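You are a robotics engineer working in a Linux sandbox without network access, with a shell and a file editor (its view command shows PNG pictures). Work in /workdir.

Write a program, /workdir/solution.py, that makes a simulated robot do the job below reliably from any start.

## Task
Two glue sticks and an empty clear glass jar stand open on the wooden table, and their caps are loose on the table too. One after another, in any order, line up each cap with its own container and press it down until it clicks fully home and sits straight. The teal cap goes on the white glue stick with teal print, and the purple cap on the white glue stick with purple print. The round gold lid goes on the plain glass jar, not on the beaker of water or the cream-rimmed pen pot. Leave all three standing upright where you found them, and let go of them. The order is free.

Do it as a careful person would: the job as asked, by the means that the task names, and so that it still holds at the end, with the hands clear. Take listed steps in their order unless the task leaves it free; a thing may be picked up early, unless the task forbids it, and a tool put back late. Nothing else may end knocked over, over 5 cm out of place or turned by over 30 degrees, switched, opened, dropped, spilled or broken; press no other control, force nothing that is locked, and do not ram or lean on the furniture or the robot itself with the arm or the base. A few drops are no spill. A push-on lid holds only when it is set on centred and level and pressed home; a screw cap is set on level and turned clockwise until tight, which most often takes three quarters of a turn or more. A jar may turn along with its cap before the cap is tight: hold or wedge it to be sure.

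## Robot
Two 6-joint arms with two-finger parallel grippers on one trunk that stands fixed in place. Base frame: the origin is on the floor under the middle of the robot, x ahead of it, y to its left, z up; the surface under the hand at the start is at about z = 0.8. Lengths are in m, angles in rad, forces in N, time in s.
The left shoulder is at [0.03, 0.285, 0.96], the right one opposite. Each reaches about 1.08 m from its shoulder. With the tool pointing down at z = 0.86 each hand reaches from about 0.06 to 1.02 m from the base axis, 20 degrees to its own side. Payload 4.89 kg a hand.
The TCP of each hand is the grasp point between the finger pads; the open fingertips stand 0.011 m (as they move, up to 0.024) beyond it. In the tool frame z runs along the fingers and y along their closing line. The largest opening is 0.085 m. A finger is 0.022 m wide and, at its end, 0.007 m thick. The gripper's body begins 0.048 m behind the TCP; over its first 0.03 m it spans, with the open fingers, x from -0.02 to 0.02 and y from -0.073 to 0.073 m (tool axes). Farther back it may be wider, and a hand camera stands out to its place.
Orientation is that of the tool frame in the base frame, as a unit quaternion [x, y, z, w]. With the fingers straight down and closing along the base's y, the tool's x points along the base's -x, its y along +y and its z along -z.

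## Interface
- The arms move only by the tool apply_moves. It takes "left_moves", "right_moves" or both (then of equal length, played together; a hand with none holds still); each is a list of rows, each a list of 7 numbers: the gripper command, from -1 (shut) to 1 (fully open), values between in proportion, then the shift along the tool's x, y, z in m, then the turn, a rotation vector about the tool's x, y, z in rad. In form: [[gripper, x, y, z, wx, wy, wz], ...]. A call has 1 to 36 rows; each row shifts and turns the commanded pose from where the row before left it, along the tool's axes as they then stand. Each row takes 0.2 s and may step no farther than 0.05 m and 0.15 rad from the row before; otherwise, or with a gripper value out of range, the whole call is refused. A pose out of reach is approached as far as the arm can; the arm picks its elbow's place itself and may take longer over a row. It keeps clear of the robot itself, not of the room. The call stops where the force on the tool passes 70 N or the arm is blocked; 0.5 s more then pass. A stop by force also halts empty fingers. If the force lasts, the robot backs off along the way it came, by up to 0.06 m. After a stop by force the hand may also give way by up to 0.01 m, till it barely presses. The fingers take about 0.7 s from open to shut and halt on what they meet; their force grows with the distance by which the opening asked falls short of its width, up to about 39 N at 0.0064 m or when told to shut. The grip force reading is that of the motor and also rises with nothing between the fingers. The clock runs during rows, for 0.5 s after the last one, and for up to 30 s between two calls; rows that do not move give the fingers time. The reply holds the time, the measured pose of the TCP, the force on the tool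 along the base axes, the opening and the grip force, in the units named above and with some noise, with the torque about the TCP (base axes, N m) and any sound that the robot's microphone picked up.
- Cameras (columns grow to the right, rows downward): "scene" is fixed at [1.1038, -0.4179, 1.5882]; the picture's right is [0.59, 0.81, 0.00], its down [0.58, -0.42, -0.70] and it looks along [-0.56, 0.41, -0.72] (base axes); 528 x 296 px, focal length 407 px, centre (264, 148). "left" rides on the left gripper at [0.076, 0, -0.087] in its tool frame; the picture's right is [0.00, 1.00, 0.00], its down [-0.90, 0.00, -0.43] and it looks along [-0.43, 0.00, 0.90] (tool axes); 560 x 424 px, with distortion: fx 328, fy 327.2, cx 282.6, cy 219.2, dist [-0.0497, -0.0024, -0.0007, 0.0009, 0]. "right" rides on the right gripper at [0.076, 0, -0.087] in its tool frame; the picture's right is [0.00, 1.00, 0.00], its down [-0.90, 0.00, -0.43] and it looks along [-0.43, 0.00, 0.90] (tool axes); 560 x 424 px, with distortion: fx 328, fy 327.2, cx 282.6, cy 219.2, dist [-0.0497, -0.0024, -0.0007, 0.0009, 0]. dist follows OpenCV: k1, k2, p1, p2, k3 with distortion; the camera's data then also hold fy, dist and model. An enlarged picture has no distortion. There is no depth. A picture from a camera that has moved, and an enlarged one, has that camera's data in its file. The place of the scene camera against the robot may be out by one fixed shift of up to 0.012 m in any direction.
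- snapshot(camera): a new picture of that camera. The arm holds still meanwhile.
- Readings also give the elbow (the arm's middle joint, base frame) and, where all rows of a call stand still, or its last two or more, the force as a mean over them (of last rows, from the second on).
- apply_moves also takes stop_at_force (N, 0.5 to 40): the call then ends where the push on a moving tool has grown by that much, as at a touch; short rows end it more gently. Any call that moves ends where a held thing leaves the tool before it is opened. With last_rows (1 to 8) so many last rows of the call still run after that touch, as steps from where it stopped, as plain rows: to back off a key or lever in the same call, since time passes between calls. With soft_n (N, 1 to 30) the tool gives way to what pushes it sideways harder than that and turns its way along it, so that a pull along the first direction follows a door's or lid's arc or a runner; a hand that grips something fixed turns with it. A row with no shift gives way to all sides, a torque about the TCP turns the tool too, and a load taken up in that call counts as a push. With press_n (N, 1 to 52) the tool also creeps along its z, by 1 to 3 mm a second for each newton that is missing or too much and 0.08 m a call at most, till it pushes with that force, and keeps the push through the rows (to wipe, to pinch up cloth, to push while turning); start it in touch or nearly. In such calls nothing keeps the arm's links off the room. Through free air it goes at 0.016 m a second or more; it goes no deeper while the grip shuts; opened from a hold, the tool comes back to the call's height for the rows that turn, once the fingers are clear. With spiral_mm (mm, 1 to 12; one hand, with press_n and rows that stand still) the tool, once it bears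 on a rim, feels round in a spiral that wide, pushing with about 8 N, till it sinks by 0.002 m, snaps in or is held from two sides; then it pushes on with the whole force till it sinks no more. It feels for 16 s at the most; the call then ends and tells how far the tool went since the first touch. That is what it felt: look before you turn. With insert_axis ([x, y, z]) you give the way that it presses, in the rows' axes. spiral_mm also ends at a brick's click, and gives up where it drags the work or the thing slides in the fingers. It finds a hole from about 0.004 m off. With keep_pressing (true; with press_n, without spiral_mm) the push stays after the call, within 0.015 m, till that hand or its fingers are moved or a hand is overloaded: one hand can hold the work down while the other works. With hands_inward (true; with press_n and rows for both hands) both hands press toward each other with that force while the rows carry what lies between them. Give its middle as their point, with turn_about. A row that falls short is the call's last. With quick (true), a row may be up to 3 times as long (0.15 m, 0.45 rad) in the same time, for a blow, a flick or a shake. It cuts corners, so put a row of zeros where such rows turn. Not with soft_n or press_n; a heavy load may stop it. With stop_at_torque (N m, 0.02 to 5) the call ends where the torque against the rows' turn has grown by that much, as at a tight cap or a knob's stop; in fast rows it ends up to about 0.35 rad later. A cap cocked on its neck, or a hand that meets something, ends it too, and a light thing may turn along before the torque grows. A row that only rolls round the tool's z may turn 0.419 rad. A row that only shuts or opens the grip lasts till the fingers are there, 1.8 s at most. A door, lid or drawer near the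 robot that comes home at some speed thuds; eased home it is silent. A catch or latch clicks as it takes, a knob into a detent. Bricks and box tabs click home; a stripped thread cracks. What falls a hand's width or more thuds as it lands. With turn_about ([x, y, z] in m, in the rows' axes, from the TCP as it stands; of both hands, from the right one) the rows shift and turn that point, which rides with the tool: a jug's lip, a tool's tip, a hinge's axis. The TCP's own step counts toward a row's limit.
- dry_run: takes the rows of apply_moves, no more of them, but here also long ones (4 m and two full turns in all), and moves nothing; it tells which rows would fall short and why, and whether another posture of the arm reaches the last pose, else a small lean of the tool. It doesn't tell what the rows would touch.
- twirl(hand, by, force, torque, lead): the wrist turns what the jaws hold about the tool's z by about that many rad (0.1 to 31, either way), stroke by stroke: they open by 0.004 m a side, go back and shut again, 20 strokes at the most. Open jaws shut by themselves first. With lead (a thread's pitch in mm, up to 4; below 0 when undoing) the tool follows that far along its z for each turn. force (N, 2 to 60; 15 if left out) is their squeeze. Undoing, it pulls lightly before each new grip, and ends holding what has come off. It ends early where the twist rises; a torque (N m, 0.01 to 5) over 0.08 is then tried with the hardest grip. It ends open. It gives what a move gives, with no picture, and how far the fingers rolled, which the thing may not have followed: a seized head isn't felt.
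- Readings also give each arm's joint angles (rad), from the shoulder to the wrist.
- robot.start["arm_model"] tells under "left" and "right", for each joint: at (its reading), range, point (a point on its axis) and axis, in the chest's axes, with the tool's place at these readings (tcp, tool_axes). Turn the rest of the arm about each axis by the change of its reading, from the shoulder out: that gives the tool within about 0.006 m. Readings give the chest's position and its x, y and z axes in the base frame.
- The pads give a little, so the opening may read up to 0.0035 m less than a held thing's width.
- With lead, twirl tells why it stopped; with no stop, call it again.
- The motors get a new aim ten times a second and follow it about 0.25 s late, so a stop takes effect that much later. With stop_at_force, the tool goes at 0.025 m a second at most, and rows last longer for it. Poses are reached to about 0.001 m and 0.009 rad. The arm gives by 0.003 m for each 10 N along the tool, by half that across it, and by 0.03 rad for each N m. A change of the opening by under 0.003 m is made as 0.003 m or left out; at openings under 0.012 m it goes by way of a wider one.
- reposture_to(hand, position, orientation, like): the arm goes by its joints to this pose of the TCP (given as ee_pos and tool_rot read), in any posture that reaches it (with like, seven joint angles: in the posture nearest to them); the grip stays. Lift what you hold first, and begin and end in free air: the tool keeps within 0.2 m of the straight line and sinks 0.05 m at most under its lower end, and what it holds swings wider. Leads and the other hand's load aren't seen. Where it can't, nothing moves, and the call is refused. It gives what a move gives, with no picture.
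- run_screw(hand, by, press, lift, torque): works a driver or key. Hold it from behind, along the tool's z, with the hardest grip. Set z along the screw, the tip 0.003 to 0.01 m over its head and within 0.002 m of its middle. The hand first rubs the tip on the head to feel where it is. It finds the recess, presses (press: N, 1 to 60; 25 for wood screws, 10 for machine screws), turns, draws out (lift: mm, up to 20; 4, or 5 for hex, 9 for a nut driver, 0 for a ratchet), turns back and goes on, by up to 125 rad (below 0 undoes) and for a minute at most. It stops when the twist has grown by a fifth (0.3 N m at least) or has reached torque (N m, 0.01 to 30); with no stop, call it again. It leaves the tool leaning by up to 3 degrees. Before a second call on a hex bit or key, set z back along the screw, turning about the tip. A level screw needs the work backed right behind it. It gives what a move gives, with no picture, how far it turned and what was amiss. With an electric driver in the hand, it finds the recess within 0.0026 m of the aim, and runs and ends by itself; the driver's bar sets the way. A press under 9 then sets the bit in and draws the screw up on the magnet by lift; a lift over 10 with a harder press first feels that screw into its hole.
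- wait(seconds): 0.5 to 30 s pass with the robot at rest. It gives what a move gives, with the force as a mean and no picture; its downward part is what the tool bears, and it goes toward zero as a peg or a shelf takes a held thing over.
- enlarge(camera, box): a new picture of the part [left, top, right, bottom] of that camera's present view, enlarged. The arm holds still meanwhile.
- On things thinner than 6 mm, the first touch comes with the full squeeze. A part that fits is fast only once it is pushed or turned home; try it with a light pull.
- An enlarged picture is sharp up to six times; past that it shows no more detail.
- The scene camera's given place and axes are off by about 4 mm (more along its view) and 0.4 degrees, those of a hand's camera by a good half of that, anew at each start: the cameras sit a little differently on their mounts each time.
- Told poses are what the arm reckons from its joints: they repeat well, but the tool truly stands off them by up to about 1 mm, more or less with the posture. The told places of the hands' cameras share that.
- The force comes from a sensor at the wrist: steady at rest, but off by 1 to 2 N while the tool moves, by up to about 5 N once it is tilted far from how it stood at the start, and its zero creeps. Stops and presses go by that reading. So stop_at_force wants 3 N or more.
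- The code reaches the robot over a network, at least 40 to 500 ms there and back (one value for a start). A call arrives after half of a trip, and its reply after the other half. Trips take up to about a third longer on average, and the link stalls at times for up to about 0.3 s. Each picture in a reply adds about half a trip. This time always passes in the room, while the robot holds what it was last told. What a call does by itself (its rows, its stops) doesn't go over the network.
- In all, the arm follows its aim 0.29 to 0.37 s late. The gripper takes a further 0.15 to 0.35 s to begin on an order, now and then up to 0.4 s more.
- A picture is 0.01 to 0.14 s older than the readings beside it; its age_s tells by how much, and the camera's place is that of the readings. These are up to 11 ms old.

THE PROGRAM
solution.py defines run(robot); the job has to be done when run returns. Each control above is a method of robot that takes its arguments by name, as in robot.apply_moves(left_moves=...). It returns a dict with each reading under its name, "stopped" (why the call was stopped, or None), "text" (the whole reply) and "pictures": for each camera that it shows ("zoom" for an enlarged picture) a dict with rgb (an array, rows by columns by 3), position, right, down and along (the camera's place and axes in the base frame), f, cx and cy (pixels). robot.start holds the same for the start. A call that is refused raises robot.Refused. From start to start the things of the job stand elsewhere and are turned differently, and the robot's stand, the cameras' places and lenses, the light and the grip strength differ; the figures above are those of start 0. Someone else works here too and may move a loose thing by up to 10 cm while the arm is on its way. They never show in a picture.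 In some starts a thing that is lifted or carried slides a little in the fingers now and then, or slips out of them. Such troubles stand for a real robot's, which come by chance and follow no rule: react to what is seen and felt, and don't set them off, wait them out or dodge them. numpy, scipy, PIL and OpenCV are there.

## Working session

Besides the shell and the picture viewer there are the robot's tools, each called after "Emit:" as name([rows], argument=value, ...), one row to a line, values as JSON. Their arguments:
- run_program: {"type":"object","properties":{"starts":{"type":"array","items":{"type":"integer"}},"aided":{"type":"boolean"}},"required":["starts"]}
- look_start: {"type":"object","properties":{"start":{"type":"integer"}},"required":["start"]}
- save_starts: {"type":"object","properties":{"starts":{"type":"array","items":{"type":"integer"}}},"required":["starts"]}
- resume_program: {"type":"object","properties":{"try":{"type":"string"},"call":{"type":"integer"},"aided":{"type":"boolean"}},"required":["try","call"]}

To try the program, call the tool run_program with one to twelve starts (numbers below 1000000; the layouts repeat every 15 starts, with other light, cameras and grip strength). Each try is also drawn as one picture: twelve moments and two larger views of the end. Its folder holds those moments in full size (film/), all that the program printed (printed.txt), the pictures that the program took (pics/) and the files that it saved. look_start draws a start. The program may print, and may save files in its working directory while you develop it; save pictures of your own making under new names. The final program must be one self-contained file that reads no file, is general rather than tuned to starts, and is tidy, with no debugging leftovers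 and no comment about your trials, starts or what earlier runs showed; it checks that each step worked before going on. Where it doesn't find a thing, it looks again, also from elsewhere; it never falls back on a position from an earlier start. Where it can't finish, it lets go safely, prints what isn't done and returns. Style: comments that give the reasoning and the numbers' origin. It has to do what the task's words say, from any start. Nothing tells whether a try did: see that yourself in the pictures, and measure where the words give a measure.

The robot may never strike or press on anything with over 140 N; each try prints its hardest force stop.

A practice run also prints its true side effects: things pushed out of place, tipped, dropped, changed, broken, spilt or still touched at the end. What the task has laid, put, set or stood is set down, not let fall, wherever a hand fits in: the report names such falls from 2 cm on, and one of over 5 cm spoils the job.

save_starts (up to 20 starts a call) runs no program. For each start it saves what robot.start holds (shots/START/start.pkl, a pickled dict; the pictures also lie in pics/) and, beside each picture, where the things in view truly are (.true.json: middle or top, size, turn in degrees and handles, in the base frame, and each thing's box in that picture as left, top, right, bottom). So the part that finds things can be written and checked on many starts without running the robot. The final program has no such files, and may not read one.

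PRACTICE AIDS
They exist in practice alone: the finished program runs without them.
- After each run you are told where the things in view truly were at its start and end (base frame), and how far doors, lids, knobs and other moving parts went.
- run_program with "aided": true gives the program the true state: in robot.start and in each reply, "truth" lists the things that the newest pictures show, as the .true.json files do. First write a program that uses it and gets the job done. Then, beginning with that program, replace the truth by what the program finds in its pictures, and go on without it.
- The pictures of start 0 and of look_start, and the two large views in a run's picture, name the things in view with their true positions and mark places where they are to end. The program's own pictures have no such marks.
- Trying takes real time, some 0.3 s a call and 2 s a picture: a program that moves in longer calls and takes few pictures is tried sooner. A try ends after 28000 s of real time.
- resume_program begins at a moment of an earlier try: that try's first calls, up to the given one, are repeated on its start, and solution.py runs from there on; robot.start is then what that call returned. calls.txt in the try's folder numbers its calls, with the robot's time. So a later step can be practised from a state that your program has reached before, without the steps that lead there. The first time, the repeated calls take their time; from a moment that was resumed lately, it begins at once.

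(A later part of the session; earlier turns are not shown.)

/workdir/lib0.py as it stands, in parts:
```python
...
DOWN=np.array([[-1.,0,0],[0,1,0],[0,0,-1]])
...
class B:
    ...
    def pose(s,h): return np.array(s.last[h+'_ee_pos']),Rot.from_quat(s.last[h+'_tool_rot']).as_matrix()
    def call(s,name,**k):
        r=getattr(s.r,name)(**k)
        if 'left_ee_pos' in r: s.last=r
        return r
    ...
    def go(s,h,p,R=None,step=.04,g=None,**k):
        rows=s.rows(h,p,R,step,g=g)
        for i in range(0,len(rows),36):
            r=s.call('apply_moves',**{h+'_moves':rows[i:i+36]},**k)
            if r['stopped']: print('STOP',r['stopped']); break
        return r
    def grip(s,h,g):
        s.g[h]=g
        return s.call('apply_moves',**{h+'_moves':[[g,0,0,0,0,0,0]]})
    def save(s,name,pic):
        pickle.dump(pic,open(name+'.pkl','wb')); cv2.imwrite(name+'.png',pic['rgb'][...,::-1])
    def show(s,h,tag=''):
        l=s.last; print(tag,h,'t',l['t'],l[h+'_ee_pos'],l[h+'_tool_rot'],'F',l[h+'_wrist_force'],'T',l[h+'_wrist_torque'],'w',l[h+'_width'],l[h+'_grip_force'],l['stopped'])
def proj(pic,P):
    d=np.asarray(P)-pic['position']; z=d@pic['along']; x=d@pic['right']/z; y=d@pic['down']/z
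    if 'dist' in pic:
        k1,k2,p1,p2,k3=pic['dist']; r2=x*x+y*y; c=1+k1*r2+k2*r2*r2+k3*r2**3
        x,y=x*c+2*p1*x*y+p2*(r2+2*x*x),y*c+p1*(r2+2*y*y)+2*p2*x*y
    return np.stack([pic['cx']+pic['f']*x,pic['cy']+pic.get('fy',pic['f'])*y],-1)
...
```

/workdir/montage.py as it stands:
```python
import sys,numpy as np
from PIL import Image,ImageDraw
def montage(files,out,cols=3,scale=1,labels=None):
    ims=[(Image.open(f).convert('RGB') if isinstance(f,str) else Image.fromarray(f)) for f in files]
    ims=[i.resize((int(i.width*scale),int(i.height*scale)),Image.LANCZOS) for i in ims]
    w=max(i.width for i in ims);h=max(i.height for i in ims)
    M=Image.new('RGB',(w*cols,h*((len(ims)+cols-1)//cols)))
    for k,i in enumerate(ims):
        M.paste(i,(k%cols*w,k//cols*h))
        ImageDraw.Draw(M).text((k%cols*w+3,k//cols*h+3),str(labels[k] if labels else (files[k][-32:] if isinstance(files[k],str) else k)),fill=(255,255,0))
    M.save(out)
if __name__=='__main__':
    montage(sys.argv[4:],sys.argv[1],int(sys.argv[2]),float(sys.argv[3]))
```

```bash
cd /workdir; ls runs/003_start0 runs/003_start0/*/ | head -80; head -c 5000 runs/003_start0/printed.txt | tail -c 2800; cd runs/003_start0; D=$(dirname $(find . -name z_lid.png)); python3 ../../montage.py ../../v/a.png 3 1 $D/z_*.png $D/nz_*.png;  python3 ../../montage.py ../../v/b.png 3 1 $D/n_*.png
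```

```text
runs/003_start0:
calls.txt
film
film.png
n_cap.pkl
n_cap.png
n_gs.pkl
n_gs.png
n_gs2.pkl
n_gs2.png
n_jar.pkl
n_jar.png
n_jar2.pkl
n_jar2.png
n_lid.pkl
n_lid.png
n_lid2.pkl
n_lid2.png
nz_cap.pkl
nz_cap.png
nz_gs.pkl
nz_gs.png
nz_gs2.pkl
nz_gs2.png
nz_jar.pkl
nz_jar.png
nz_jar2.pkl
nz_jar2.png
nz_lid.pkl
nz_lid.png
nz_lid2.pkl
nz_lid2.png
pics
printed.txt
solution.py
z_gs.pkl
z_gs.png
z_jar.pkl
z_jar.png
z_lid.pkl
z_lid.png

runs/003_start0/film/:
00_0s.png
01_5s.png
02_5s.png
03_11s.png
04_18s.png
05_24s.png
06_24s.png
07_31s.png
08_37s.png
09_44s.png
10_44s.png
11_49s.png

runs/003_start0/pics/:
000_left.json
000_left.png
000_right.json
000_right.png
000_scene.json
000_scene.png
001_zoom.json
001_zoom.png
002_zoom.json
002_zoom.png
003_zoom.json
003_zoom.png
008_left.json
008_left.png
009_zoom.json
009_zoom.png
014_left.json
014_left.png
015_zoom.json
015_zoom.png
020_left.json
020_left.png
021_zoom.json
t_ee_pos: [0.8593, 0.1271, 0.9514]
left_tool_rot: [-0.001, 1.0, 0.0, 0.0]
left_wrist_force: [0.7, -0.1, 0.6]
left_wrist_torque: [0.02, 0.11, 0.01]
left_width: 0.0852
left_grip_force: 0.0
left_joint angles: [0.194, 0.963, 0.0, 0.632, 1.595, 1.571, 0.194]
left_elbow: [0.401, 0.3461, 1.203]
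right_ee_pos: [0.5558, -0.3811, 1.0922]
right_tool_rot: [0.001, 1.0, 0.001, 0.002]
right_wrist_force: [0.0, -0.3, -0.4]
right_wrist_torque: [0.03, 0.01, 0.02]
right_width: 0.0852
right_grip_force: 0.0
right_joint angles: [-0.195, -0.024, 0.0, 1.726, 1.703, 1.567, -0.195]
right_elbow: [0.0509, -0.4108, 1.3851]
left joints allow a turn about the tool's z of: [3.142, -2.793]
chest position: [0.0, 0.0002, 0.9599]
chest axes: [[1.0, 0.0, 0.0], [0.0, 1.0, 0.0], [0.0, 0.0, 1.0]] dict_keys(['stopped', 'text', 't', 'left_ee_pos', 'left_tool_rot', 'left_wrist_force', 'left_wrist_torque', 'left_width', 'left_grip_force', 'left_joint angles', 'left_elbow', 'right_ee_pos', 'right_tool_rot', 'right_wrist_force', 'right_wrist_torque', 'right_width', 'right_grip_force', 'right_joint angles', 'right_elbow', "left joints allow a turn about the tool's z of", 'chest position', 'chest axes', 'truth', 'pictures']) dict_keys([])
{'position': array([0.7834, 0.1269, 1.0379]), 'right': array([-5.0e-04,  1.0e+00, -1.3e-03]), 'down': array([9.026e-01, 9.000e-04, 4.305e-01]), 'along': array([ 0.4305, -0.001 , -0.9026]), 'f': 853.1, 'cx': 278.9, 'cy': 210.2, 'age_s': 0.134, 'rgb': (420, 560, 3)}
lid2 left t 13.4 [0.7721, 0.127, 0.8934] [0.001, 0.931, 0.0, 0.366] F [3.4, 3.2, 2.3] T [-0.3, 0.6, -0.31] w 0.0852 0.0 None
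[0.77344259 0.127      0.89297704]
{'position': array([0.6577, 0.1271, 0.9049]), 'right': array([2.5e-03, 1.0e+00, 8.0e-04]), 'down': array([ 0.369 , -0.0016,  0.9294]), 'along': array([ 0.9294, -0.002 , -0.369 ]), 'f': 853.1, 'cx': 278.9, 'cy': 210.2, 'age_s': 0.129, 'rgb': (420, 560, 3)}
jar left t 19.8 [0.6872, -0.0156, 1.0092] [0.001, 1.0, 0.0, 0.0] F [-0.3, 0.3, 0.4] T [-0.05, -0.03, 0.0] w 0.0852 0.0 None
[ 0.6875  -0.016    1.00865]
{'position': array([ 0.6118, -0.0161,  1.0953]), 'right': array([ 2.e-03,  1.e+00, -7.e-04]), 'down': array([ 0.9028, -0.0016,  0.43  ]), 'along': array([ 0.43  , -0.0015, -0.9028]), 'f': 853.6, 'cx': 278.9, 'cy': 212.9, 'age_s': 0.135, 'rgb': (420, 560, 3)}
jar2 left t 25.9 [0.6194, 0.0388, 0.9551] [0.232, 0.91, -0.084, 0.332] F [2.5, 2.5, 0.4] T [-0.23, 0.32, -0.32] w 0.0852 0.0 None
[0.61947046 0.03837324 0.95575251]
{'position': array([0.5192, 0.0929, 0.9725]), 'right': array([0.4777, 0.8785, 0.001 ]), 'down': array([ 0.3634, -0.1986,  0.9102]), 'along': array([ 0.7999, -0.4344, -0.4142]), 'f': 853.1, 'cx': 281.7, 'cy': 207.7, 'age_s': 0.133, 'rgb': (420, 560, 3)}
gs right t 34.8 [0.467, -0.3248, 0.9548] [0.001, 1.0, -0.003, -0.003] F [0.1, -0
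```

View /workdir/v/a.png

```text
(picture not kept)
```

View /workdir/v/b.png

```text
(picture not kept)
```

```bash
cd /workdir; cat >> lib0.py <<'E'
def things(r,name): return [t for t in r.get('truth',[]) if t['name']==name]
def fine(b,h,p,R,n=3,tol=.0003,verbose=False):
    for i in range(n):
        b.go(h,p,R); p1,R1=b.pose(h)
        e=np.array(p)-p1; w=Rot.from_matrix(R@R1.T).as_rotvec()
        if verbose: print('  fine',np.round(e*1000,2),np.round(w,4))
        if np.abs(e).max()<tol: break
def zoom(b,h,P,w,name):
    p,R=b.pose(h)
    pic=b.r.snapshot(camera=h)['pictures'][h]; u=proj(pic,P)
    r=b.r.enlarge(camera=h,box=[int(u[0]-w*4/3),int(u[1]-w),int(u[0]+w*4/3),int(u[1]+w)]); b.save(name,r['pictures']['zoom']); return r
def extra(r): return [l for l in r['text'].split('\n') if not l.startswith(('left_','right_','chest','t:','left joints','right joints'))]
E
cat > e2.py <<'E'
def run(robot):
    b=B(robot); h='right'
    C=np.array([.502,-.177,.835]); S=np.array([.477,-.325,.887])
    b.go(h,[C[0],C[1],.95],DOWN); b.grip(h,.3)
    fine(b,h,C+[0,0,.04],DOWN,4,0,True)
    fine(b,h,C,DOWN,3,0,True); zoom(b,h,C-[0,0,.017],90,'a0')
    r=b.grip(h,-1); b.show(h,'grip'); print(extra(r)); zoom(b,h,C-[0,0,.017],90,'a1')
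    b.go(h,[C[0],C[1],.94],DOWN); b.show(h,'lift')
    fine(b,h,[S[0],S[1],.932],DOWN,4,0,True); r=zoom(b,h,S,90,'a2'); print(things(r,'glue stick cap'),things(r,'glue stick'))
    for i in range(14):
        r=b.call('apply_moves',**{h+'_moves':[[-1,0,0,.004,0,0,0]]},stop_at_force=10); b.show(h,f'down{i}'); print(extra(r))
        if r['stopped']: break
    r=zoom(b,h,S,90,'a3'); print(things(r,'glue stick cap'),things(r,'glue stick'))
    for F in (10,20,30,40):
        r=b.call('apply_moves',**{h+'_moves':[[-1,0,0,0,0,0,0]]*6},press_n=F); b.show(h,f'press{F}'); print(extra(r))
    r=zoom(b,h,S,90,'a4'); print(things(r,'glue stick cap'),things(r,'glue stick'))
    b.grip(h,.3); p,R=b.pose(h); b.go(h,p+[0,0,.06]); r=zoom(b,h,S,90,'a5'); print(things(r,'glue stick cap'),things(r,'glue stick'))
E
cat lib0.py e2.py > solution.py
```

```text
(no output)
```

Emit:
run_program(starts=[0], aided=true)

```text
start 0: the program ran to its end; ended at 46 s after 39 calls; force stops 0; side effects: none; picture: runs/004_start0/film.png
truly, at the start (base frame, m): glue stick middle [0.872, -0.08, 0.844], turned 48.0 degrees; glue stick middle [0.477, -0.325, 0.844], turned 10.0 degrees; button jar middle [0.719, -0.016, 0.852], turned 70.0 degrees; filling cup middle [0.513, -0.562, 0.847], turned 45.0 degrees; trigger middle [0.638, -0.648, 0.95], turned to -0.0 degrees (shut 0.0, open 17.0); wooden clapper middle [0.644, -0.523, 0.821], turned -42.0 degrees; glue stick cap middle [0.502, -0.177, 0.817], turned -135.0 degrees; glue stick cap middle [0.622, -0.056, 0.817], turned -135.0 degrees; silicone iron rest middle [0.764, -0.445, 0.803], turned -45.0 degrees; water sprayer middle [0.63, -0.666, 0.897], turned -115.0 degrees; lid middle [0.891, 0.127, 0.813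], turned -135.0 degrees
truly, at the end (base frame, m): glue stick middle [0.872, -0.08, 0.844], turned 48.0 degrees; glue stick middle [0.475, -0.326, 0.844], turned 12.0 degrees; button jar middle [0.719, -0.016, 0.852], turned 70.0 degrees; glue stick cap middle [0.475, -0.326, 0.88], turned -132.0 degrees; filling cup middle [0.513, -0.562, 0.847], turned 45.0 degrees; wooden clapper middle [0.644, -0.523, 0.821], turned -42.0 degrees; glue stick cap middle [0.622, -0.056, 0.817], turned -135.0 degrees; silicone iron rest middle [0.764, -0.445, 0.803], turned -45.0 degrees; lid middle [0.891, 0.127, 0.813], turned -135.0 degrees
truly, parts that move: trigger turns from 0 (shut) to 17 (open) degrees: -0 at the start, -0 to -0 on the way, -0 at the end
n the row's line, as far along as the tool got
["stopped in row 1 (right hand): the force on the tool changed by as much as was asked; the commanded pose now lies on the row's line, as far along as the tool got"]
[{'name': 'glue stick cap', 'centre': [0.477, -0.326, 0.899], 'size': [0.025, 0.025, 0.035], 'yaw': -135.0, 'tilt': 0, 'foot_top_z': [0.882, 0.917]}, {'name': 'glue stick cap', 'centre': [0.622, -0.056, 0.817], 'size': [0.025, 0.025, 0.035], 'yaw': -135.0, 'tilt': 0, 'foot_top_z': [0.8, 0.835]}] [{'name': 'glue stick', 'centre': [0.872, -0.08, 0.844], 'size': [0.025, 0.025, 0.088], 'yaw': 48.0, 'tilt': 0, 'foot_top_z': [0.8, 0.887]}, {'name': 'glue stick', 'centre': [0.477, -0.325, 0.844], 'size': [0.025, 0.025, 0.088], 'yaw': 10.0, 'tilt': 0, 'foot_top_z': [0.8, 0.888]}]
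press10 right t 33.8 [0.4775, -0.3252, 0.9162] [0.0, 1.0, 0.003, -0.003] F [-1.2, 0.8, 9.6] T [0.13, 0.1, 0.0] w 0.0248 38.4 None
[]
press20 right t 35.9 [0.4776, -0.3252, 0.9164] [0.0, 1.0, 0.003, -0.003] F [-1.4, -0.9, 19.2] T [0.17, 0.2, 0.03] w 0.0248 38.9 None
[]
press30 right t 38.1 [0.4775, -0.325, 0.9036] [0.0, 1.0, 0.002, 0.0] F [1.0, 0.3, 5.0] T [0.09, -0.09, -0.01] w 0.0248 38.8 None
[]
press40 right t 40.3 [0.4779, -0.3249, 0.8933] [0.001, 1.0, 0.0, 0.001] F [-3.6, -0.2, 34.3] T [-0.01, 0.09, -0.01] w 0.0248 38.5 None
['heard: snap']
[{'name': 'glue stick cap', 'centre': [0.478, -0.326, 0.88], 'size': [0.025, 0.025, 0.035], 'yaw': -132.0, 'tilt': 3, 'foot_top_z': [0.861, 0.898]}, {'name': 'glue stick cap', 'centre': [0.622, -0.056, 0.817], 'size': [0.025, 0.025, 0.035], 'yaw': -135.0, 'tilt': 0, 'foot_top_z': [0.8, 0.835]}] [{'name': 'glue stick', 'centre': [0.872, -0.08, 0.844], 'size': [0.025, 0.025, 0.088], 'yaw': 48.0, 'tilt': 0, 'foot_top_z': [0.8, 0.887]}, {'name': 'glue stick', 'centre': [0.477, -0.326, 0.844], 'size': [0.025, 0.025, 0.088], 'yaw': 12.0, 'tilt': 1, 'foot_top_z': [0.8, 0.888]}]
[{'name': 'glue stick cap', 'centre': [0.475, -0.326, 0.88], 'size': [0.025, 0.025, 0.035], 'yaw': -132.0, 'tilt': 0, 'foot_top_z': [0.862, 0.897]}, {'name': 'glue stick cap', 'centre': [0.622, -0.056, 0.817], 'size': [0.025, 0.025, 0.035], 'yaw': -135.0, 'tilt': 0, 'foot_top_z': [0.8, 0.835]}] [{'name': 'glue stick', 'centre': [0.872, -0.08, 0.844], 'size': [0.025, 0.025, 0.088], 'yaw': 48.0, 'tilt': 0, 'foot_top_z': [0.8, 0.887]}, {'name': 'glue stick', 'centre': [0.475, -0.326, 0.844], 'size': [0.025, 0.025, 0.088], 'yaw': 12.0, 'tilt': 0, 'foot_top_z': [0.8, 0.888]}]
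```

```bash
cd /workdir; grep -v "^\[{\|^\[\]" runs/004_start0/printed.txt | cut -c1-260; cd runs/004_start0; python3 ../../montage.py ../../v/a.png 3 .8 a?.png
```

```text
  fine [-0.1  0.2  0.4] [ 0.006 -0.004  0.   ]
  fine [0.1 0.5 0. ] [-0.004  0.004  0.002]
  fine [0.  0.5 0.3] [ 0.004 -0.002 -0.008]
  fine [-0.6 -0.4  0.1] [ 0.004 -0.002  0.   ]
  fine [ 0.  -0.3 -0.8] [-0.004  0.002  0.002]
  fine [0.2 0.  0.5] [-0.004  0.004  0.002]
  fine [0.1 0.  0.5] [ 0.004 -0.002  0.   ]
grip right t 14.8 [0.5019, -0.1769, 0.8345] [0.0, 1.0, -0.002, -0.001] F [-0.5, -0.1, 0.0] T [-0.02, -0.07, 0.01] w 0.0248 38.8 None
lift right t 17.2 [0.5019, -0.1768, 0.9402] [0.001, 1.0, 0.002, -0.003] F [0.1, 0.0, -0.6] T [-0.02, 0.02, 0.01] w 0.0248 38.8 None
  fine [-0.5  0.6 -0.2] [0.004 0.    0.   ]
  fine [-0.9  0.3 -0.3] [0.004 0.    0.   ]
  fine [ 0.4 -0.6  0. ] [-0.004  0.006  0.   ]
  fine [ 0.   0.7 -0.1] [-0.002 -0.008  0.   ]
down0 right t 24.5 [0.4768, -0.3255, 0.9281] [0.0, 1.0, 0.001, -0.004] F [-0.3, -0.4, -0.1] T [0.06, -0.04, 0.02] w 0.0248 38.6 None
down1 right t 25.8 [0.4769, -0.3257, 0.9241] [0.0, 1.0, 0.001, -0.004] F [-0.6, -0.3, -0.2] T [0.04, -0.08, 0.0] w 0.0248 39.1 None
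down2 right t 27.0 [0.4767, -0.3256, 0.92] [0.0, 1.0, 0.001, -0.004] F [-0.1, 0.1, 0.0] T [-0.03, -0.01, 0.0] w 0.0248 38.6 None
down3 right t 28.2 [0.4771, -0.3254, 0.9163] [0.0, 1.0, 0.001, -0.003] F [0.5, -0.1, 1.0] T [-0.01, 0.02, 0.0] w 0.0248 38.6 None
down4 right t 29.3 [0.4773, -0.3254, 0.9162] [0.0, 1.0, 0.002, -0.003] F [-1.2, -0.5, 10.2] T [0.11, 0.04, 0.01] w 0.0248 38.4 None
down5 right t 30.8 [0.4773, -0.3249, 0.9163] [0.0, 1.0, 0.001, -0.003] F [0.2, -0.5, 0.8] T [0.04, 0.02, 0.01] w 0.0248 38.8 stopped in row 1 (right hand): the force on the tool changed by as much as was asked; the commanded pose now lies on the row's line, as
["stopped in row 1 (right hand): the force on the tool changed by as much as was asked; the commanded pose now lies on the row's line, as far along as the tool got"]
press10 right t 33.8 [0.4775, -0.3252, 0.9162] [0.0, 1.0, 0.003, -0.003] F [-1.2, 0.8, 9.6] T [0.13, 0.1, 0.0] w 0.0248 38.4 None
press20 right t 35.9 [0.4776, -0.3252, 0.9164] [0.0, 1.0, 0.003, -0.003] F [-1.4, -0.9, 19.2] T [0.17, 0.2, 0.03] w 0.0248 38.9 None
press30 right t 38.1 [0.4775, -0.325, 0.9036] [0.0, 1.0, 0.002, 0.0] F [1.0, 0.3, 5.0] T [0.09, -0.09, -0.01] w 0.0248 38.8 None
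press40 right t 40.3 [0.4779, -0.3249, 0.8933] [0.001, 1.0, 0.0, 0.001] F [-3.6, -0.2, 34.3] T [-0.01, 0.09, -0.01] w 0.0248 38.5 None
['heard: snap']
```

View /workdir/v/a.png

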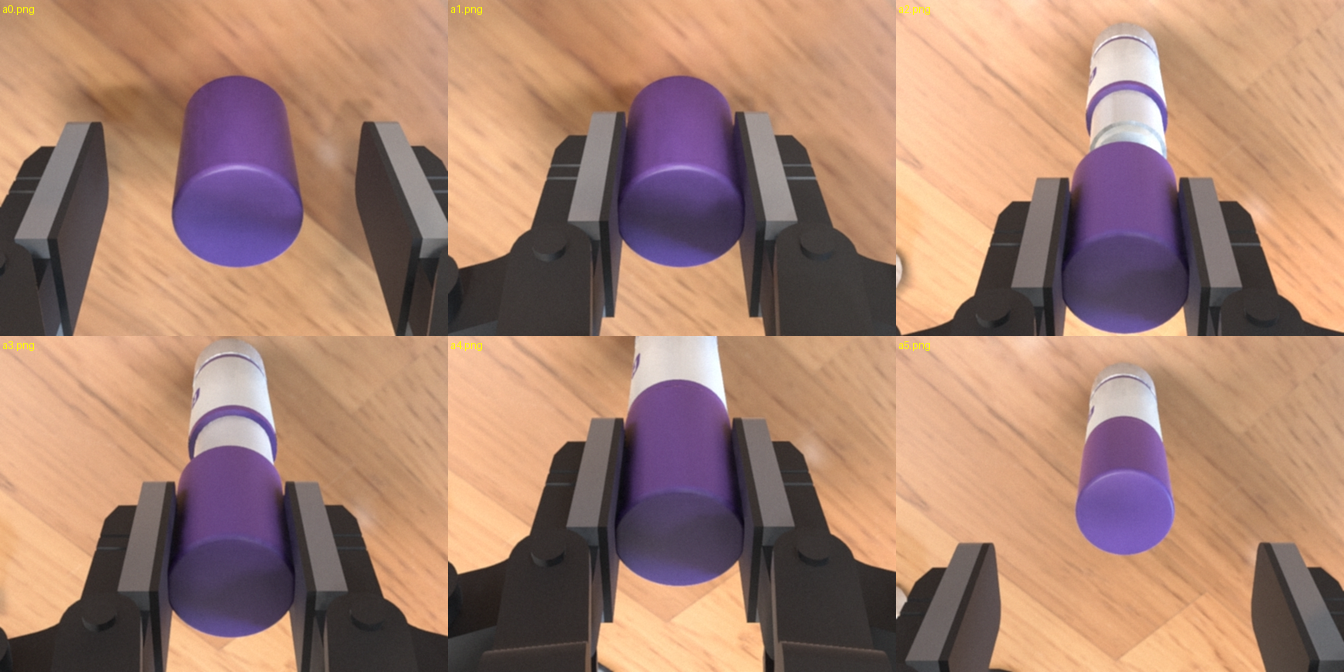

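```bash
cd /workdir; cat >> lib0.py <<'E'
def tr(r,*names): return ' | '.join(f"{t['name']} {t['centre']} tilt{t['tilt']} z{t['foot_top_z']}" for n in names for t in things(r,n))
def mv(b,h,d,n=1,**k):
    p,R=b.pose(h)
    return b.call('apply_moves',**{h+'_moves':[[b.g[h],*map(float,R.T@np.array(d)/n),0,0,0]]*n},**k)
E
cat > e3.py <<'E'
def run(robot):
    b=B(robot); h='left'
    L=np.array([.891,.127,.825]); J=np.array([.719,-.016,.904]); off=np.array([-.02,0,0])
    b.go(h,[.8,.127,.96],DOWN)
    b.go(h,L+off+[0,0,.05],DOWN); b.show(h)
    for d in [(0,0,0),(0,0,0),(.2,0,0),(.2,0,0),(.2,0,0),(-.2,0,0),(-.2,0,0),(-.2,0,0),(0,.2,0),(0,.2,0),(0,.2,0),(0,-.2,0),(0,-.2,0),(0,-.2,0),(0,0,1),(0,0,-1),(0,0,-1),(0,0,1)]:
        p0,R0=b.pose(h); mv(b,h,np.array(d)/1000); p1,R1=b.pose(h); print(d,np.round((p1-p0)*1000,2),np.round(Rot.from_matrix(R1@R0.T).as_rotvec(),4),b.last['left_joint angles'])
    b.go(h,L+off+[0,0,.02],DOWN); b.show(h)
    r=b.go(h,L+off+[0,0,.002],DOWN,stop_at_force=5); b.show(h); r=zoom(b,h,L,190,'a0'); print(tr(r,'lid'))
    r=b.grip(h,-1); b.show(h,'grip'); r=zoom(b,h,L,190,'a1'); print(tr(r,'lid'))
    b.go(h,L+off+[0,0,.13],DOWN); b.show(h,'lift');  r=zoom(b,h,L+[0,0,.13],190,'a2'); print(tr(r,'lid'))
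    b.go(h,J+off+[0,0,.04],DOWN); b.show(h,'over');  r=zoom(b,h,J+[0,0,.04],190,'a3'); print(tr(r,'lid','button jar'))
    r=b.go(h,J+off+[0,0,.01],DOWN,stop_at_force=5); b.show(h,'down');  r=zoom(b,h,J+[0,0,.02],190,'a4'); print(tr(r,'lid','button jar'),extra(r))
    b.grip(h,1);b.show(h,'open'); mv(b,h,[0,0,.04]); r=zoom(b,h,J,190,'a5'); print(tr(r,'lid','button jar'))
    b.grip(h,-1); b.go(h,J+[0,0,.06],DOWN); r=b.go(h,J+[0,0,.02],DOWN,stop_at_force=5); b.show(h,'touch')
    for F in (10,20,30,40,50):
        r=b.call('apply_moves',**{h+'_moves':[[-1,0,0,0,0,0,0]]*6},press_n=F); b.show(h,f'press{F}'); print(extra(r),tr(r,'lid','button jar'))
    mv(b,h,[0,0,.08],2);b.grip(h,1); r=zoom(b,h,J,150,'a6'); print(tr(r,'lid','button jar'))
E
cat lib0.py e3.py > solution.py
```

```text
(no output)
```

Emit:
run_program(starts=[0], aided=true)

```text
start 0: the program crashed; ended at 29 s after 24 calls; force stops 0; side effects: none; picture: runs/005_start0/film.png
truly, at the start (base frame, m): glue stick middle [0.872, -0.08, 0.844], turned 48.0 degrees; glue stick middle [0.477, -0.325, 0.844], turned 10.0 degrees; button jar middle [0.719, -0.016, 0.852], turned 70.0 degrees; filling cup middle [0.513, -0.562, 0.847], turned 45.0 degrees; trigger middle [0.638, -0.648, 0.95], turned to -0.0 degrees (shut 0.0, open 17.0); wooden clapper middle [0.644, -0.523, 0.821], turned -42.0 degrees; glue stick cap middle [0.502, -0.177, 0.817], turned -135.0 degrees; glue stick cap middle [0.622, -0.056, 0.817], turned -135.0 degrees; silicone iron rest middle [0.764, -0.445, 0.803], turned -45.0 degrees; water sprayer middle [0.63, -0.666, 0.897], turned -115.0 degrees; lid middle [0.891, 0.127, 0.813], turned -135.0 degrees
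truly, at the end (base frame, m): glue stick middle [0.872, -0.08, 0.844], turned 48.0 degrees; glue stick middle [0.477, -0.325, 0.844], turned 10.0 degrees; button jar middle [0.719, -0.016, 0.852], turned 70.0 degrees; lid middle [0.891, 0.127, 0.813], turned -135.0 degrees; glue stick cap middle [0.622, -0.056, 0.817], turned -135.0 degrees; filling cup middle [0.513, -0.562, 0.847], turned 45.0 degrees; trigger middle [0.638, -0.648, 0.95], turned to -0.0 degrees (shut 0.0, open 17.0); wooden clapper middle [0.644, -0.523, 0.821], turned -42.0 degrees; iron middle [1.074, -0.137, 0.88], turned -147.0 degrees; glue stick cap middle [0.502, -0.177, 0.817], turned -135.0 degrees; silicone iron rest middle [0.764, -0.445, 0.803], turned -45.0 degrees; water sprayer middle [0.63, -0.666, 0.897], turned -115.0 degrees; wool pressing mat middle [1.099, -0.174, 0.81], turned -135.0 degrees; torn freezer paper middle [1.125, -0.16, 0.817], its own corners [[1.14, 0.033, 0.818], [0.889, -0.212, 0.818], [1.098, -0.377, 0.818], [1.366, -0.089, 0.818]], 100% lying open; towel middle [1.109, -0.178, 0.802], its own corners [[1.193, 0.219, 0.802], [0.716, -0.263, 0.802], [1.023, -0.577, 0.802], [1.503, -0.092, 0.802]], 100% lying open; cream muslin middle [1.113, -0.178, 0.817], its own corners [[1.136, -0.001, 0.817], [0.94, -0.207, 0.817], [1.092, -0.351, 0.817], [1.283, -0.152, 0.817]], 100% lying open
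truly, parts that move: trigger turns from 0 (shut) to 17 (open) degrees: -0 at the start, -0 to -0 on the way, -0 at the end
 0.0, 0.693, 1.726, 1.571, 0.192]
(0.2, 0, 0) [0. 0. 0.] [0. 0. 0.] [0.19, 1.033, 0.0, 0.693, 1.726, 1.571, 0.192]
(0.2, 0, 0) [0.1 0.  0. ] [0. 0. 0.] [0.19, 1.033, 0.0, 0.693, 1.726, 1.571, 0.192]
(0.2, 0, 0) [0. 0. 0.] [0. 0. 0.] [0.19, 1.033, 0.0, 0.693, 1.726, 1.571, 0.192]
(-0.2, 0, 0) [0. 0. 0.] [0. 0. 0.] [0.19, 1.033, 0.0, 0.693, 1.726, 1.571, 0.192]
(-0.2, 0, 0) [0. 0. 0.] [0. 0. 0.] [0.19, 1.033, 0.0, 0.693, 1.726, 1.571, 0.192]
(-0.2, 0, 0) [0. 0. 0.] [0. 0. 0.] [0.19, 1.033, 0.0, 0.693, 1.726, 1.571, 0.192]
(0, 0.2, 0) [0. 0. 0.] [0. 0. 0.] [0.19, 1.033, 0.0, 0.693, 1.726, 1.571, 0.192]
(0, 0.2, 0) [0. 0. 0.] [0. 0. 0.] [0.19, 1.033, 0.0, 0.693, 1.726, 1.571, 0.192]
(0, 0.2, 0) [0. 0. 0.] [0. 0. 0.] [0.19, 1.033, 0.0, 0.693, 1.726, 1.571, 0.192]
(0, -0.2, 0) [0. 0. 0.] [0. 0. 0.] [0.19, 1.033, 0.0, 0.693, 1.726, 1.571, 0.192]
(0, -0.2, 0) [0.  0.1 0. ] [0. 0. 0.] [0.19, 1.033, 0.0, 0.693, 1.726, 1.571, 0.192]
(0, -0.2, 0) [ 0.  -0.1  0. ] [0. 0. 0.] [0.19, 1.033, 0.0, 0.693, 1.726, 1.571, 0.192]
(0, 0, 1) [-0.1 -0.1  1.3] [0. 0. 0.] [0.19, 1.031, 0.0, 0.693, 1.724, 1.571, 0.192]
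(0, 0, -1) [ 0.1  0.1 -1.3] [0. 0. 0.] [0.19, 1.033, 0.0, 0.693, 1.726, 1.571, 0.192]
(0, 0, -1) [ 0.  -0.1 -1.1] [0. 0. 0.] [0.19, 1.033, 0.0, 0.695, 1.73, 1.571, 0.192]
(0, 0, 1) [-0.2  0.2  0.8] [0. 0. 0.] [0.19, 1.033, 0.0, 0.695, 1.728, 1.571, 0.192]
 left t 26.4 [0.8713, 0.1272, 0.8457] [-0.001, 1.0, 0.0, 0.0] F [-0.1, 0.6, 0.4] T [-0.1, -0.02, 0.02] w 0.0852 0.1 None
 left t 28.0 [0.8705, 0.1266, 0.8267] [-0.001, 1.0, 0.0, 0.0] F [0.4, 0.2, 1.0] T [-0.04, 0.06, 0.0] w 0.0852 0.1 None
Traceback (most recent call last):
  File "solution.py", line 73, in run
    r=b.go(h,L+off+[0,0,.002],DOWN,stop_at_force=5); b.show(h); r=zoom(b,h,L,190,'a0'); print(tr(r,'lid'))
                                                                  ~~~~^^^^^^^^^^^^^^^^
  File "solution.py", line 59, in zoom
    r=b.r.enlarge(camera=h,box=[int(u[0]-w*4/3),int(u[1]-w),int(u[0]+w*4/3),int(u[1]+w)]); b.save(name,r['pictures']['zoom']); return r
Refused: 539 is not a number from 0 to 424
```

```bash
cd /workdir; python3 - <<'E'
s=open('lib0.py').read()
s=s.replace("box=[int(u[0]-w*4/3),int(u[1]-w),int(u[0]+w*4/3),int(u[1]+w)]","box=[max(0,int(u[0]-w*4/3)),max(0,int(u[1]-w)),min(560,int(u[0]+w*4/3)),min(424,int(u[1]+w))]")
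open('lib0.py','w').write(s)
s=open('e3.py').read()
s=s.replace("[(0,0,0),(0,0,0),(.2,0,0),(.2,0,0),(.2,0,0),(-.2,0,0),(-.2,0,0),(-.2,0,0),(0,.2,0),(0,.2,0),(0,.2,0),(0,-.2,0),(0,-.2,0),(0,-.2,0),(0,0,1),(0,0,-1),(0,0,-1),(0,0,1)]","[(0,.3,0)]*14+[(0,-.3,0)]*14+[(.3,0,0)]*10+[(-.3,0,0)]*10")
s=s.replace("    for d in","    pp=b.pose(h)[0]; acc=np.zeros(3)\n    for d in").replace("print(d,np.round((p1-p0)*1000,2)","acc+=d; print(acc.round(1),np.round((p1-pp)*1000,2)")
open('e3.py','w').write(s)
E
cat lib0.py e3.py > solution.py
```

```text
(no output)
```

Emit:
run_program(starts=[0], aided=true)

```text
start 0: the program ran to its end; ended at 100 s after 82 calls; force stops 0; side effects: none; picture: runs/006_start0/film.png
truly, at the start (base frame, m): glue stick middle [0.872, -0.08, 0.844], turned 48.0 degrees; glue stick middle [0.477, -0.325, 0.844], turned 10.0 degrees; button jar middle [0.719, -0.016, 0.852], turned 70.0 degrees; filling cup middle [0.513, -0.562, 0.847], turned 45.0 degrees; trigger middle [0.638, -0.648, 0.95], turned to -0.0 degrees (shut 0.0, open 17.0); wooden clapper middle [0.644, -0.523, 0.821], turned -42.0 degrees; glue stick cap middle [0.502, -0.177, 0.817], turned -135.0 degrees; glue stick cap middle [0.622, -0.056, 0.817], turned -135.0 degrees; silicone iron rest middle [0.764, -0.445, 0.803], turned -45.0 degrees; water sprayer middle [0.63, -0.666, 0.897], turned -115.0 degrees; lid middle [0.891, 0.127, 0.813], turned -135.0 degrees
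truly, at the end (base frame, m): glue stick middle [0.872, -0.08, 0.844], turned 48.0 degrees; glue stick middle [0.477, -0.325, 0.844], turned 10.0 degrees; button jar middle [0.72, -0.016, 0.852], turned 70.0 degrees; lid middle [0.722, -0.016, 0.913], turned -136.0 degrees; glue stick cap middle [0.622, -0.056, 0.817], turned -135.0 degrees; filling cup middle [0.513, -0.562, 0.847], turned 45.0 degrees; trigger middle [0.638, -0.648, 0.95], turned to -0.0 degrees (shut 0.0, open 17.0); wooden clapper middle [0.644, -0.523, 0.821], turned -42.0 degrees; glue stick cap middle [0.502, -0.177, 0.817], turned -135.0 degrees; silicone iron rest middle [0.764, -0.445, 0.803], turned -45.0 degrees; water sprayer middle [0.63, -0.666, 0.897], turned -115.0 degrees; iron middle [1.074, -0.137, 0.88], turned -147.0 degrees
truly, parts that move: trigger turns from 0 (shut) to 17 (open) degrees: -0 at the start, -0 to -0 on the way, -0 at the end
 by as much as was asked; the commanded pose now lies on the row's line, as far along as the tool got
down left t 75.2 [0.6983, -0.0155, 0.9264] [0.0, 1.0, 0.003, 0.002] F [-0.9, 0.4, 1.3] T [0.02, -0.01, 0.02] w 0.0792 37.8 stopped in row 1 (left hand): the force on the tool changed by as much as was asked; the commanded pose now lies on the row's line, as far along as the tool got
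lid [0.724, -0.016, 0.914] tilt7 z[0.894, 0.933] | button jar [0.72, -0.016, 0.853] tilt1 z[0.8, 0.906] ['1.04 times; it has an f, cx and cy of its own']
open left t 77.6 [0.6985, -0.0156, 0.9265] [0.0, 1.0, -0.002, 0.0] F [0.3, -0.5, 0.7] T [0.06, 0.03, 0.0] w 0.0852 0.1 None
lid [0.721, -0.016, 0.913] tilt8 z[0.892, 0.934] | button jar [0.719, -0.016, 0.852] tilt0 z[0.8, 0.904]
STOP stopped in row 1 (left hand): the force on the tool changed by as much as was asked; the commanded pose now lies on the row's line, as far along as the tool got
touch left t 84.7 [0.7189, -0.0166, 0.9508] [0.001, 1.0, 0.003, -0.001] F [0.0, -0.4, 1.9] T [0.06, 0.03, 0.01] w 0.0 29.6 stopped in row 1 (left hand): the force on the tool changed by as much as was asked; the commanded pose now lies on the row's line, as far along as the tool got
press10 left t 86.8 [0.7188, -0.0166, 0.9507] [0.0, 1.0, 0.003, 0.001] F [-0.8, 0.3, 9.3] T [0.02, -0.03, 0.02] w 0.0 29.5 None
[] lid [0.722, -0.016, 0.913] tilt8 z[0.892, 0.934] | button jar [0.719, -0.016, 0.852] tilt0 z[0.8, 0.904]
press20 left t 89.0 [0.7187, -0.0166, 0.9505] [0.0, 1.0, 0.002, 0.004] F [-3.3, 1.4, 20.0] T [0.08, -0.07, 0.03] w 0.0 29.3 None
[] lid [0.722, -0.016, 0.913] tilt8 z[0.892, 0.934] | button jar [0.719, -0.016, 0.852] tilt0 z[0.8, 0.904]
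press30 left t 91.1 [0.7193, -0.0169, 0.9505] [0.0, 1.0, 0.002, 0.008] F [-5.7, 2.8, 30.7] T [0.1, -0.18, 0.05] w 0.0 29.1 None
[] lid [0.722, -0.016, 0.913] tilt8 z[0.892, 0.934] | button jar [0.72, -0.016, 0.852] tilt0 z[0.8, 0.904]
press40 left t 93.3 [0.7193, -0.017, 0.9502] [0.0, 1.0, 0.0, 0.01] F [-7.4, 1.5, 39.6] T [0.09, -0.22, 0.02] w 0.0 29.4 None
[] lid [0.722, -0.016, 0.913] tilt8 z[0.892, 0.933] | button jar [0.72, -0.016, 0.852] tilt0 z[0.8, 0.904]
press50 left t 95.5 [0.719, -0.017, 0.9499] [0.001, 1.0, -0.001, 0.015] F [-9.0, 1.8, 50.1] T [0.07, -0.32, 0.02] w 0.0 29.2 None
[] lid [0.723, -0.016, 0.912] tilt9 z[0.891, 0.934] | button jar [0.72, -0.016, 0.852] tilt0 z[0.8, 0.904]
lid [0.722, -0.016, 0.913] tilt9 z[0.891, 0.934] | button jar [0.72, -0.016, 0.852] tilt0 z[0.8, 0.904]
```

```bash
cd /workdir; D=$(ls -d runs/* | tail -1); cut -c1-230 $D/printed.txt; cd $D; python3 ../../montage.py ../../v/a.png 4 .7 a?.png
```

```text
 left t 4.0 [0.8717, 0.1265, 0.8743] [-0.001, 1.0, 0.0, -0.001] F [-0.1, 0.0, 0.3] T [-0.01, -0.03, 0.02] w 0.0852 0.0 None
[0.  0.3 0. ] [0.4 0.8 0.1] [ 0.    -0.002  0.   ] [0.19, 1.035, 0.0, 0.691, 1.726, 1.571, 0.19]
[0.  0.6 0. ] [0.4 0.8 0.1] [0. 0. 0.] [0.19, 1.035, 0.0, 0.691, 1.726, 1.571, 0.19]
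[0.  0.9 0. ] [-0.2  1.4  0.3] [0. 0. 0.] [0.188, 1.031, 0.0, 0.698, 1.73, 1.571, 0.19]
[0.  1.2 0. ] [-0.3  1.4  0.1] [0. 0. 0.] [0.19, 1.031, 0.0, 0.698, 1.73, 1.571, 0.19]
[0.  1.5 0. ] [0.4 2.2 0.2] [0. 0. 0.] [0.188, 1.033, 0.0, 0.695, 1.728, 1.571, 0.188]
[0.  1.8 0. ] [0.4 2.2 0.3] [0. 0. 0.] [0.188, 1.033, 0.0, 0.695, 1.728, 1.571, 0.19]
[0.  2.1 0. ] [0.4 2.2 0.2] [0. 0. 0.] [0.188, 1.033, 0.0, 0.695, 1.728, 1.571, 0.19]
[0.  2.4 0. ] [0.4 2.2 0.2] [0. 0. 0.] [0.188, 1.033, 0.0, 0.695, 1.728, 1.571, 0.19]
[0.  2.7 0. ] [0.3 3.2 0.3] [0. 0. 0.] [0.187, 1.031, 0.0, 0.698, 1.73, 1.571, 0.188]
[0. 3. 0.] [0.1 3.  0.5] [0. 0. 0.] [0.187, 1.03, 0.0, 0.698, 1.73, 1.571, 0.188]
[0.  3.3 0. ] [0.1 3.  0.5] [0. 0. 0.] [0.187, 1.03, 0.0, 0.698, 1.73, 1.571, 0.188]
[0.  3.6 0. ] [-0.2  4.2  0.7] [0. 0. 0.] [0.187, 1.028, 0.0, 0.702, 1.731, 1.571, 0.187]
[0.  3.9 0. ] [-0.3  4.   0.5] [0. 0. 0.] [0.187, 1.028, 0.0, 0.702, 1.731, 1.571, 0.187]
[0.  4.2 0. ] [-0.3  4.   0.6] [0. 0. 0.] [0.187, 1.028, 0.0, 0.702, 1.731, 1.571, 0.187]
[0.  3.9 0. ] [-0.3  4.   0.6] [0. 0. 0.] [0.187, 1.028, 0.0, 0.702, 1.731, 1.571, 0.187]
[0.  3.6 0. ] [-0.3  4.   0.6] [0. 0. 0.] [0.187, 1.028, 0.0, 0.702, 1.731, 1.571, 0.187]
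[0.  3.3 0. ] [-0.3  4.   0.6] [0. 0. 0.] [0.187, 1.028, 0.0, 0.702, 1.731, 1.571, 0.187]
[0. 3. 0.] [-0.3  4.   0.5] [0. 0. 0.] [0.187, 1.028, 0.0, 0.702, 1.731, 1.571, 0.187]
[0.  2.7 0. ] [-0.1  3.1  0.2] [0. 0. 0.] [0.187, 1.031, 0.0, 0.698, 1.73, 1.571, 0.188]
[0.  2.4 0. ] [0.  3.3 0.5] [0. 0. 0.] [0.187, 1.03, 0.0, 0.698, 1.73, 1.571, 0.188]
[0.  2.1 0. ] [0.  3.3 0.4] [0. 0. 0.] [0.187, 1.03, 0.0, 0.698, 1.73, 1.571, 0.188]
[0.  1.8 0. ] [-0.6  2.3  0.6] [0. 0. 0.] [0.188, 1.03, 0.0, 0.7, 1.73, 1.571, 0.19]
[0.  1.5 0. ] [0.3 1.9 0.6] [0. 0. 0.] [0.188, 1.033, 0.0, 0.695, 1.728, 1.571, 0.19]
[0.  1.2 0. ] [0.3 2.1 0.8] [0. 0. 0.] [0.188, 1.031, 0.0, 0.695, 1.728, 1.571, 0.19]
[0.  0.9 0. ] [0.3 2.1 0.8] [0. 0. 0.] [0.188, 1.031, 0.0, 0.695, 1.728, 1.571, 0.19]
[0.  0.6 0. ] [-0.5  1.2  0.8] [0. 0. 0.] [0.19, 1.031, 0.0, 0.698, 1.73, 1.571, 0.19]
[0.  0.3 0. ] [0.2 0.7 0.7] [0. 0. 0.] [0.19, 1.033, 0.0, 0.693, 1.726, 1.571, 0.192]
[0. 0. 0.] [0.2 0.8 0.9] [0. 0. 0.] [0.19, 1.033, 0.0, 0.693, 1.726, 1.571, 0.19]
[0.3 0.  0. ] [0.2 0.8 0.9] [0. 0. 0.] [0.19, 1.033, 0.0, 0.693, 1.726, 1.571, 0.19]
[0.6 0.  0. ] [0.7 0.3 0.7] [0. 0. 0.] [0.19, 1.037, 0.0, 0.688, 1.724, 1.571, 0.192]
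[0.9 0.  0. ] [0.5 0.4 0.8] [0. 0. 0.] [0.19, 1.035, 0.0, 0.688, 1.724, 1.571, 0.192]
[1.2 0.  0. ] [0.5 0.4 0.7] [0. 0. 0.] [0.19, 1.035, 0.0, 0.688, 1.724, 1.571, 0.192]
[1.5 0.  0. ] [1.6 0.7 0.3] [0. 0. 0.] [0.19, 1.04, 0.0, 0.681, 1.721, 1.571, 0.19]
[1.8 0.  0. ] [1.5 0.6 0.5] [0. 0. 0.] [0.19, 1.038, 0.0, 0.682, 1.721, 1.571, 0.19]
[2.1 0.  0. ] [1.5 0.6 0.5] [0. 0. 0.] [0.19, 1.038, 0.0, 0.682, 1.721, 1.571, 0.192]
[2.4 0.  0. ] [2.9 0.8 0.7] [0. 0. 0.] [0.19, 1.044, 0.0, 0.672, 1.717, 1.571, 0.19]
[2.7 0.  0. ] [2.6 0.5 0.7] [0. 0. 0.] [0.19, 1.042, 0.0, 0.674, 1.717, 1.571, 0.19]
[3. 0. 0.] [2.6 0.5 0.7] [0. 0. 0.] [0.19, 1.042, 0.0, 0.674, 1.717, 1.571, 0.19]
[2.7 0.  0. ] [2.6 0.5 0.7] [0. 0. 0.] [0.19, 1.042, 0.0, 0.674, 1.717, 1.571, 0.19]
[2.4 0.  0. ] [2.6 0.5 0.7] [0. 0. 0.] [0.19, 1.042, 0.0, 0.674, 1.717, 1.571, 0.19]
[2.1 0.  0. ] [2.6 0.6 0.7] [0. 0. 0.] [0.19, 1.042, 0.0, 0.674, 1.717, 1.571, 0.19]
[1.8 0.  0. ] [2.  1.1 0.8] [0. 0. 0.] [0.19, 1.04, 0.0, 0.681, 1.721, 1.571, 0.19]
[1.5 0.  0. ] [2.  0.9 0.6] [0. 0. 0.] [0.19, 1.04, 0.0, 0.681, 1.721, 1.571, 0.19]
[1.2 0.  0. ] [ 1.2 -0.1  0.5] [0. 0. 0.] [0.19, 1.038, 0.0, 0.682, 1.721, 1.571, 0.192]
[0.9 0.  0. ] [0.7 0.7 0.7] [0. 0. 0.] [0.19, 1.035, 0.0, 0.689, 1.724, 1.571, 0.192]
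[0.6 0.  0. ] [0.6 0.6 0.6] [0. 0. 0.] [0.19, 1.035, 0.0, 0.689, 1.724, 1.571, 0.192]
[0.3 0.  0. ] [0.6 0.6 0.7] [0. 0. 0.] [0.19, 1.035, 0.0, 0.689, 1.724, 1.571, 0.192]
[-0.  0.  0.] [0.6 0.6 0.7] [0. 0. 0.] [0.19, 1.035, 0.0, 0.689, 1.724, 1.571, 0.192]
 left t 61.4 [0.8706, 0.1269, 0.8452] [-0.001, 1.0, 0.0, 0.0] F [0.0, 0.2, -0.4] T [-0.06, 0.0, 0.01] w 0.0852 0.1 None
 left t 63.1 [0.8705, 0.1266, 0.8265] [-0.001, 1.0, 0.0, 0.0] F [-0.6, -0.5, 1.0] T [0.06, -0.08, 0.01] w 0.0852 0.0 None
lid [0.891, 0.127, 0.813] tilt0 z[0.8, 0.825]
grip left t 66.2 [0.8707, 0.1269, 0.827] [0.003, 1.0, 0.0, 0.0] F [-0.6, -0.2, 1.0] T [0.02, -0.08, 0.01] w 0.0812 38.8 None
lid [0.891, 0.126, 0.813] tilt0 z[0.8, 0.825]
lift left t 68.7 [0.871, 0.1267, 0.9547] [-0.002, 1.0, 0.0, 0.002] F [0.2, 0.4, -0.2] T [-0.05, 0.03, -0.01] w 0.0812 38.4 None
lid [0.891, 0.127, 0.94] tilt0 z[0.927, 0.953]
over left t 72.3 [0.6987, -0.0153, 0.9446] [0.001, 1.0, 0.0, 0.0] F [0.2, 0.3, -0.1] T [-0.06, 0.04, -0.01] w 0.0792 38.5 None
lid [0.723, -0.016, 0.929] tilt2 z[0.914, 0.944] | button jar [0.719, -0.016, 0.852] tilt0 z[0.8, 0.904]
STOP stopped in row 1 (left hand): the force on the tool changed by as much as was asked; the commanded pose now lies on the row's line, as far along as the tool got
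down left t 75.2 [0.6983, -0.0155, 0.9264] [0.0, 1.0, 0.003, 0.002] F [-0.9, 0.4, 1.3] T [0.02, -0.01, 0.02] w 0.0792 37.8 stopped in row 1 (left hand): the force on the tool changed by as much as was asked; the commanded pose now
lid [0.724, -0.016, 0.914] tilt7 z[0.894, 0.933] | button jar [0.72, -0.016, 0.853] tilt1 z[0.8, 0.906] ['1.04 times; it has an f, cx and cy of its own']
open left t 77.6 [0.6985, -0.0156, 0.9265] [0.0, 1.0, -0.002, 0.0] F [0.3, -0.5, 0.7] T [0.06, 0.03, 0.0] w 0.0852 0.1 None
lid [0.721, -0.016, 0.913] tilt8 z[0.892, 0.934] | button jar [0.719, -0.016, 0.852] tilt0 z[0.8, 0.904]
STOP stopped in row 1 (left hand): the force on the tool changed by as much as was asked; the commanded pose now lies on the row's line, as far along as the tool got
touch left t 84.7 [0.7189, -0.0166, 0.9508] [0.001, 1.0, 0.003, -0.001] F [0.0, -0.4, 1.9] T [0.06, 0.03, 0.01] w 0.0 29.6 stopped in row 1 (left hand): the force on the tool changed by as much as was asked; the commanded pose now
press10 left t 86.8 [0.7188, -0.0166, 0.9507] [0.0, 1.0, 0.003, 0.001] F [-0.8, 0.3, 9.3] T [0.02, -0.03, 0.02] w 0.0 29.5 None
[] lid [0.722, -0.016, 0.913] tilt8 z[0.892, 0.934] | button jar [0.719, -0.016, 0.852] tilt0 z[0.8, 0.904]
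press20 left t 89.0 [0.7187, -0.0166, 0.9505] [0.0, 1.0, 0.002, 0.004] F [-3.3, 1.4, 20.0] T [0.08, -0.07, 0.03] w 0.0 29.3 None
[] lid [0.722, -0.016, 0.913] tilt8 z[0.892, 0.934] | button jar [0.719, -0.016, 0.852] tilt0 z[0.8, 0.904]
press30 left t 91.1 [0.7193, -0.0169, 0.9505] [0.0, 1.0, 0.002, 0.008] F [-5.7, 2.8, 30.7] T [0.1, -0.18, 0.05] w 0.0 29.1 None
[] lid [0.722, -0.016, 0.913] tilt8 z[0.892, 0.934] | button jar [0.72, -0.016, 0.852] tilt0 z[0.8, 0.904]
press40 left t 93.3 [0.7193, -0.017, 0.9502] [0.0, 1.0, 0.0, 0.01] F [-7.4, 1.5, 39.6] T [0.09, -0.22, 0.02] w 0.0 29.4 None
[] lid [0.722, -0.016, 0.913] tilt8 z[0.892, 0.933] | button jar [0.72, -0.016, 0.852] tilt0 z[0.8, 0.904]
press50 left t 95.5 [0.719, -0.017, 0.9499] [0.001, 1.0, -0.001, 0.015] F [-9.0, 1.8, 50.1] T [0.07, -0.32, 0.02] w 0.0 29.2 None
[] lid [0.723, -0.016, 0.912] tilt9 z[0.891, 0.934] | button jar [0.72, -0.016, 0.852] tilt0 z[0.8, 0.904]
lid [0.722, -0.016, 0.913] tilt9 z[0.891, 0.934] | button jar [0.72, -0.016, 0.852] tilt0 z[0.8, 0.904]
```

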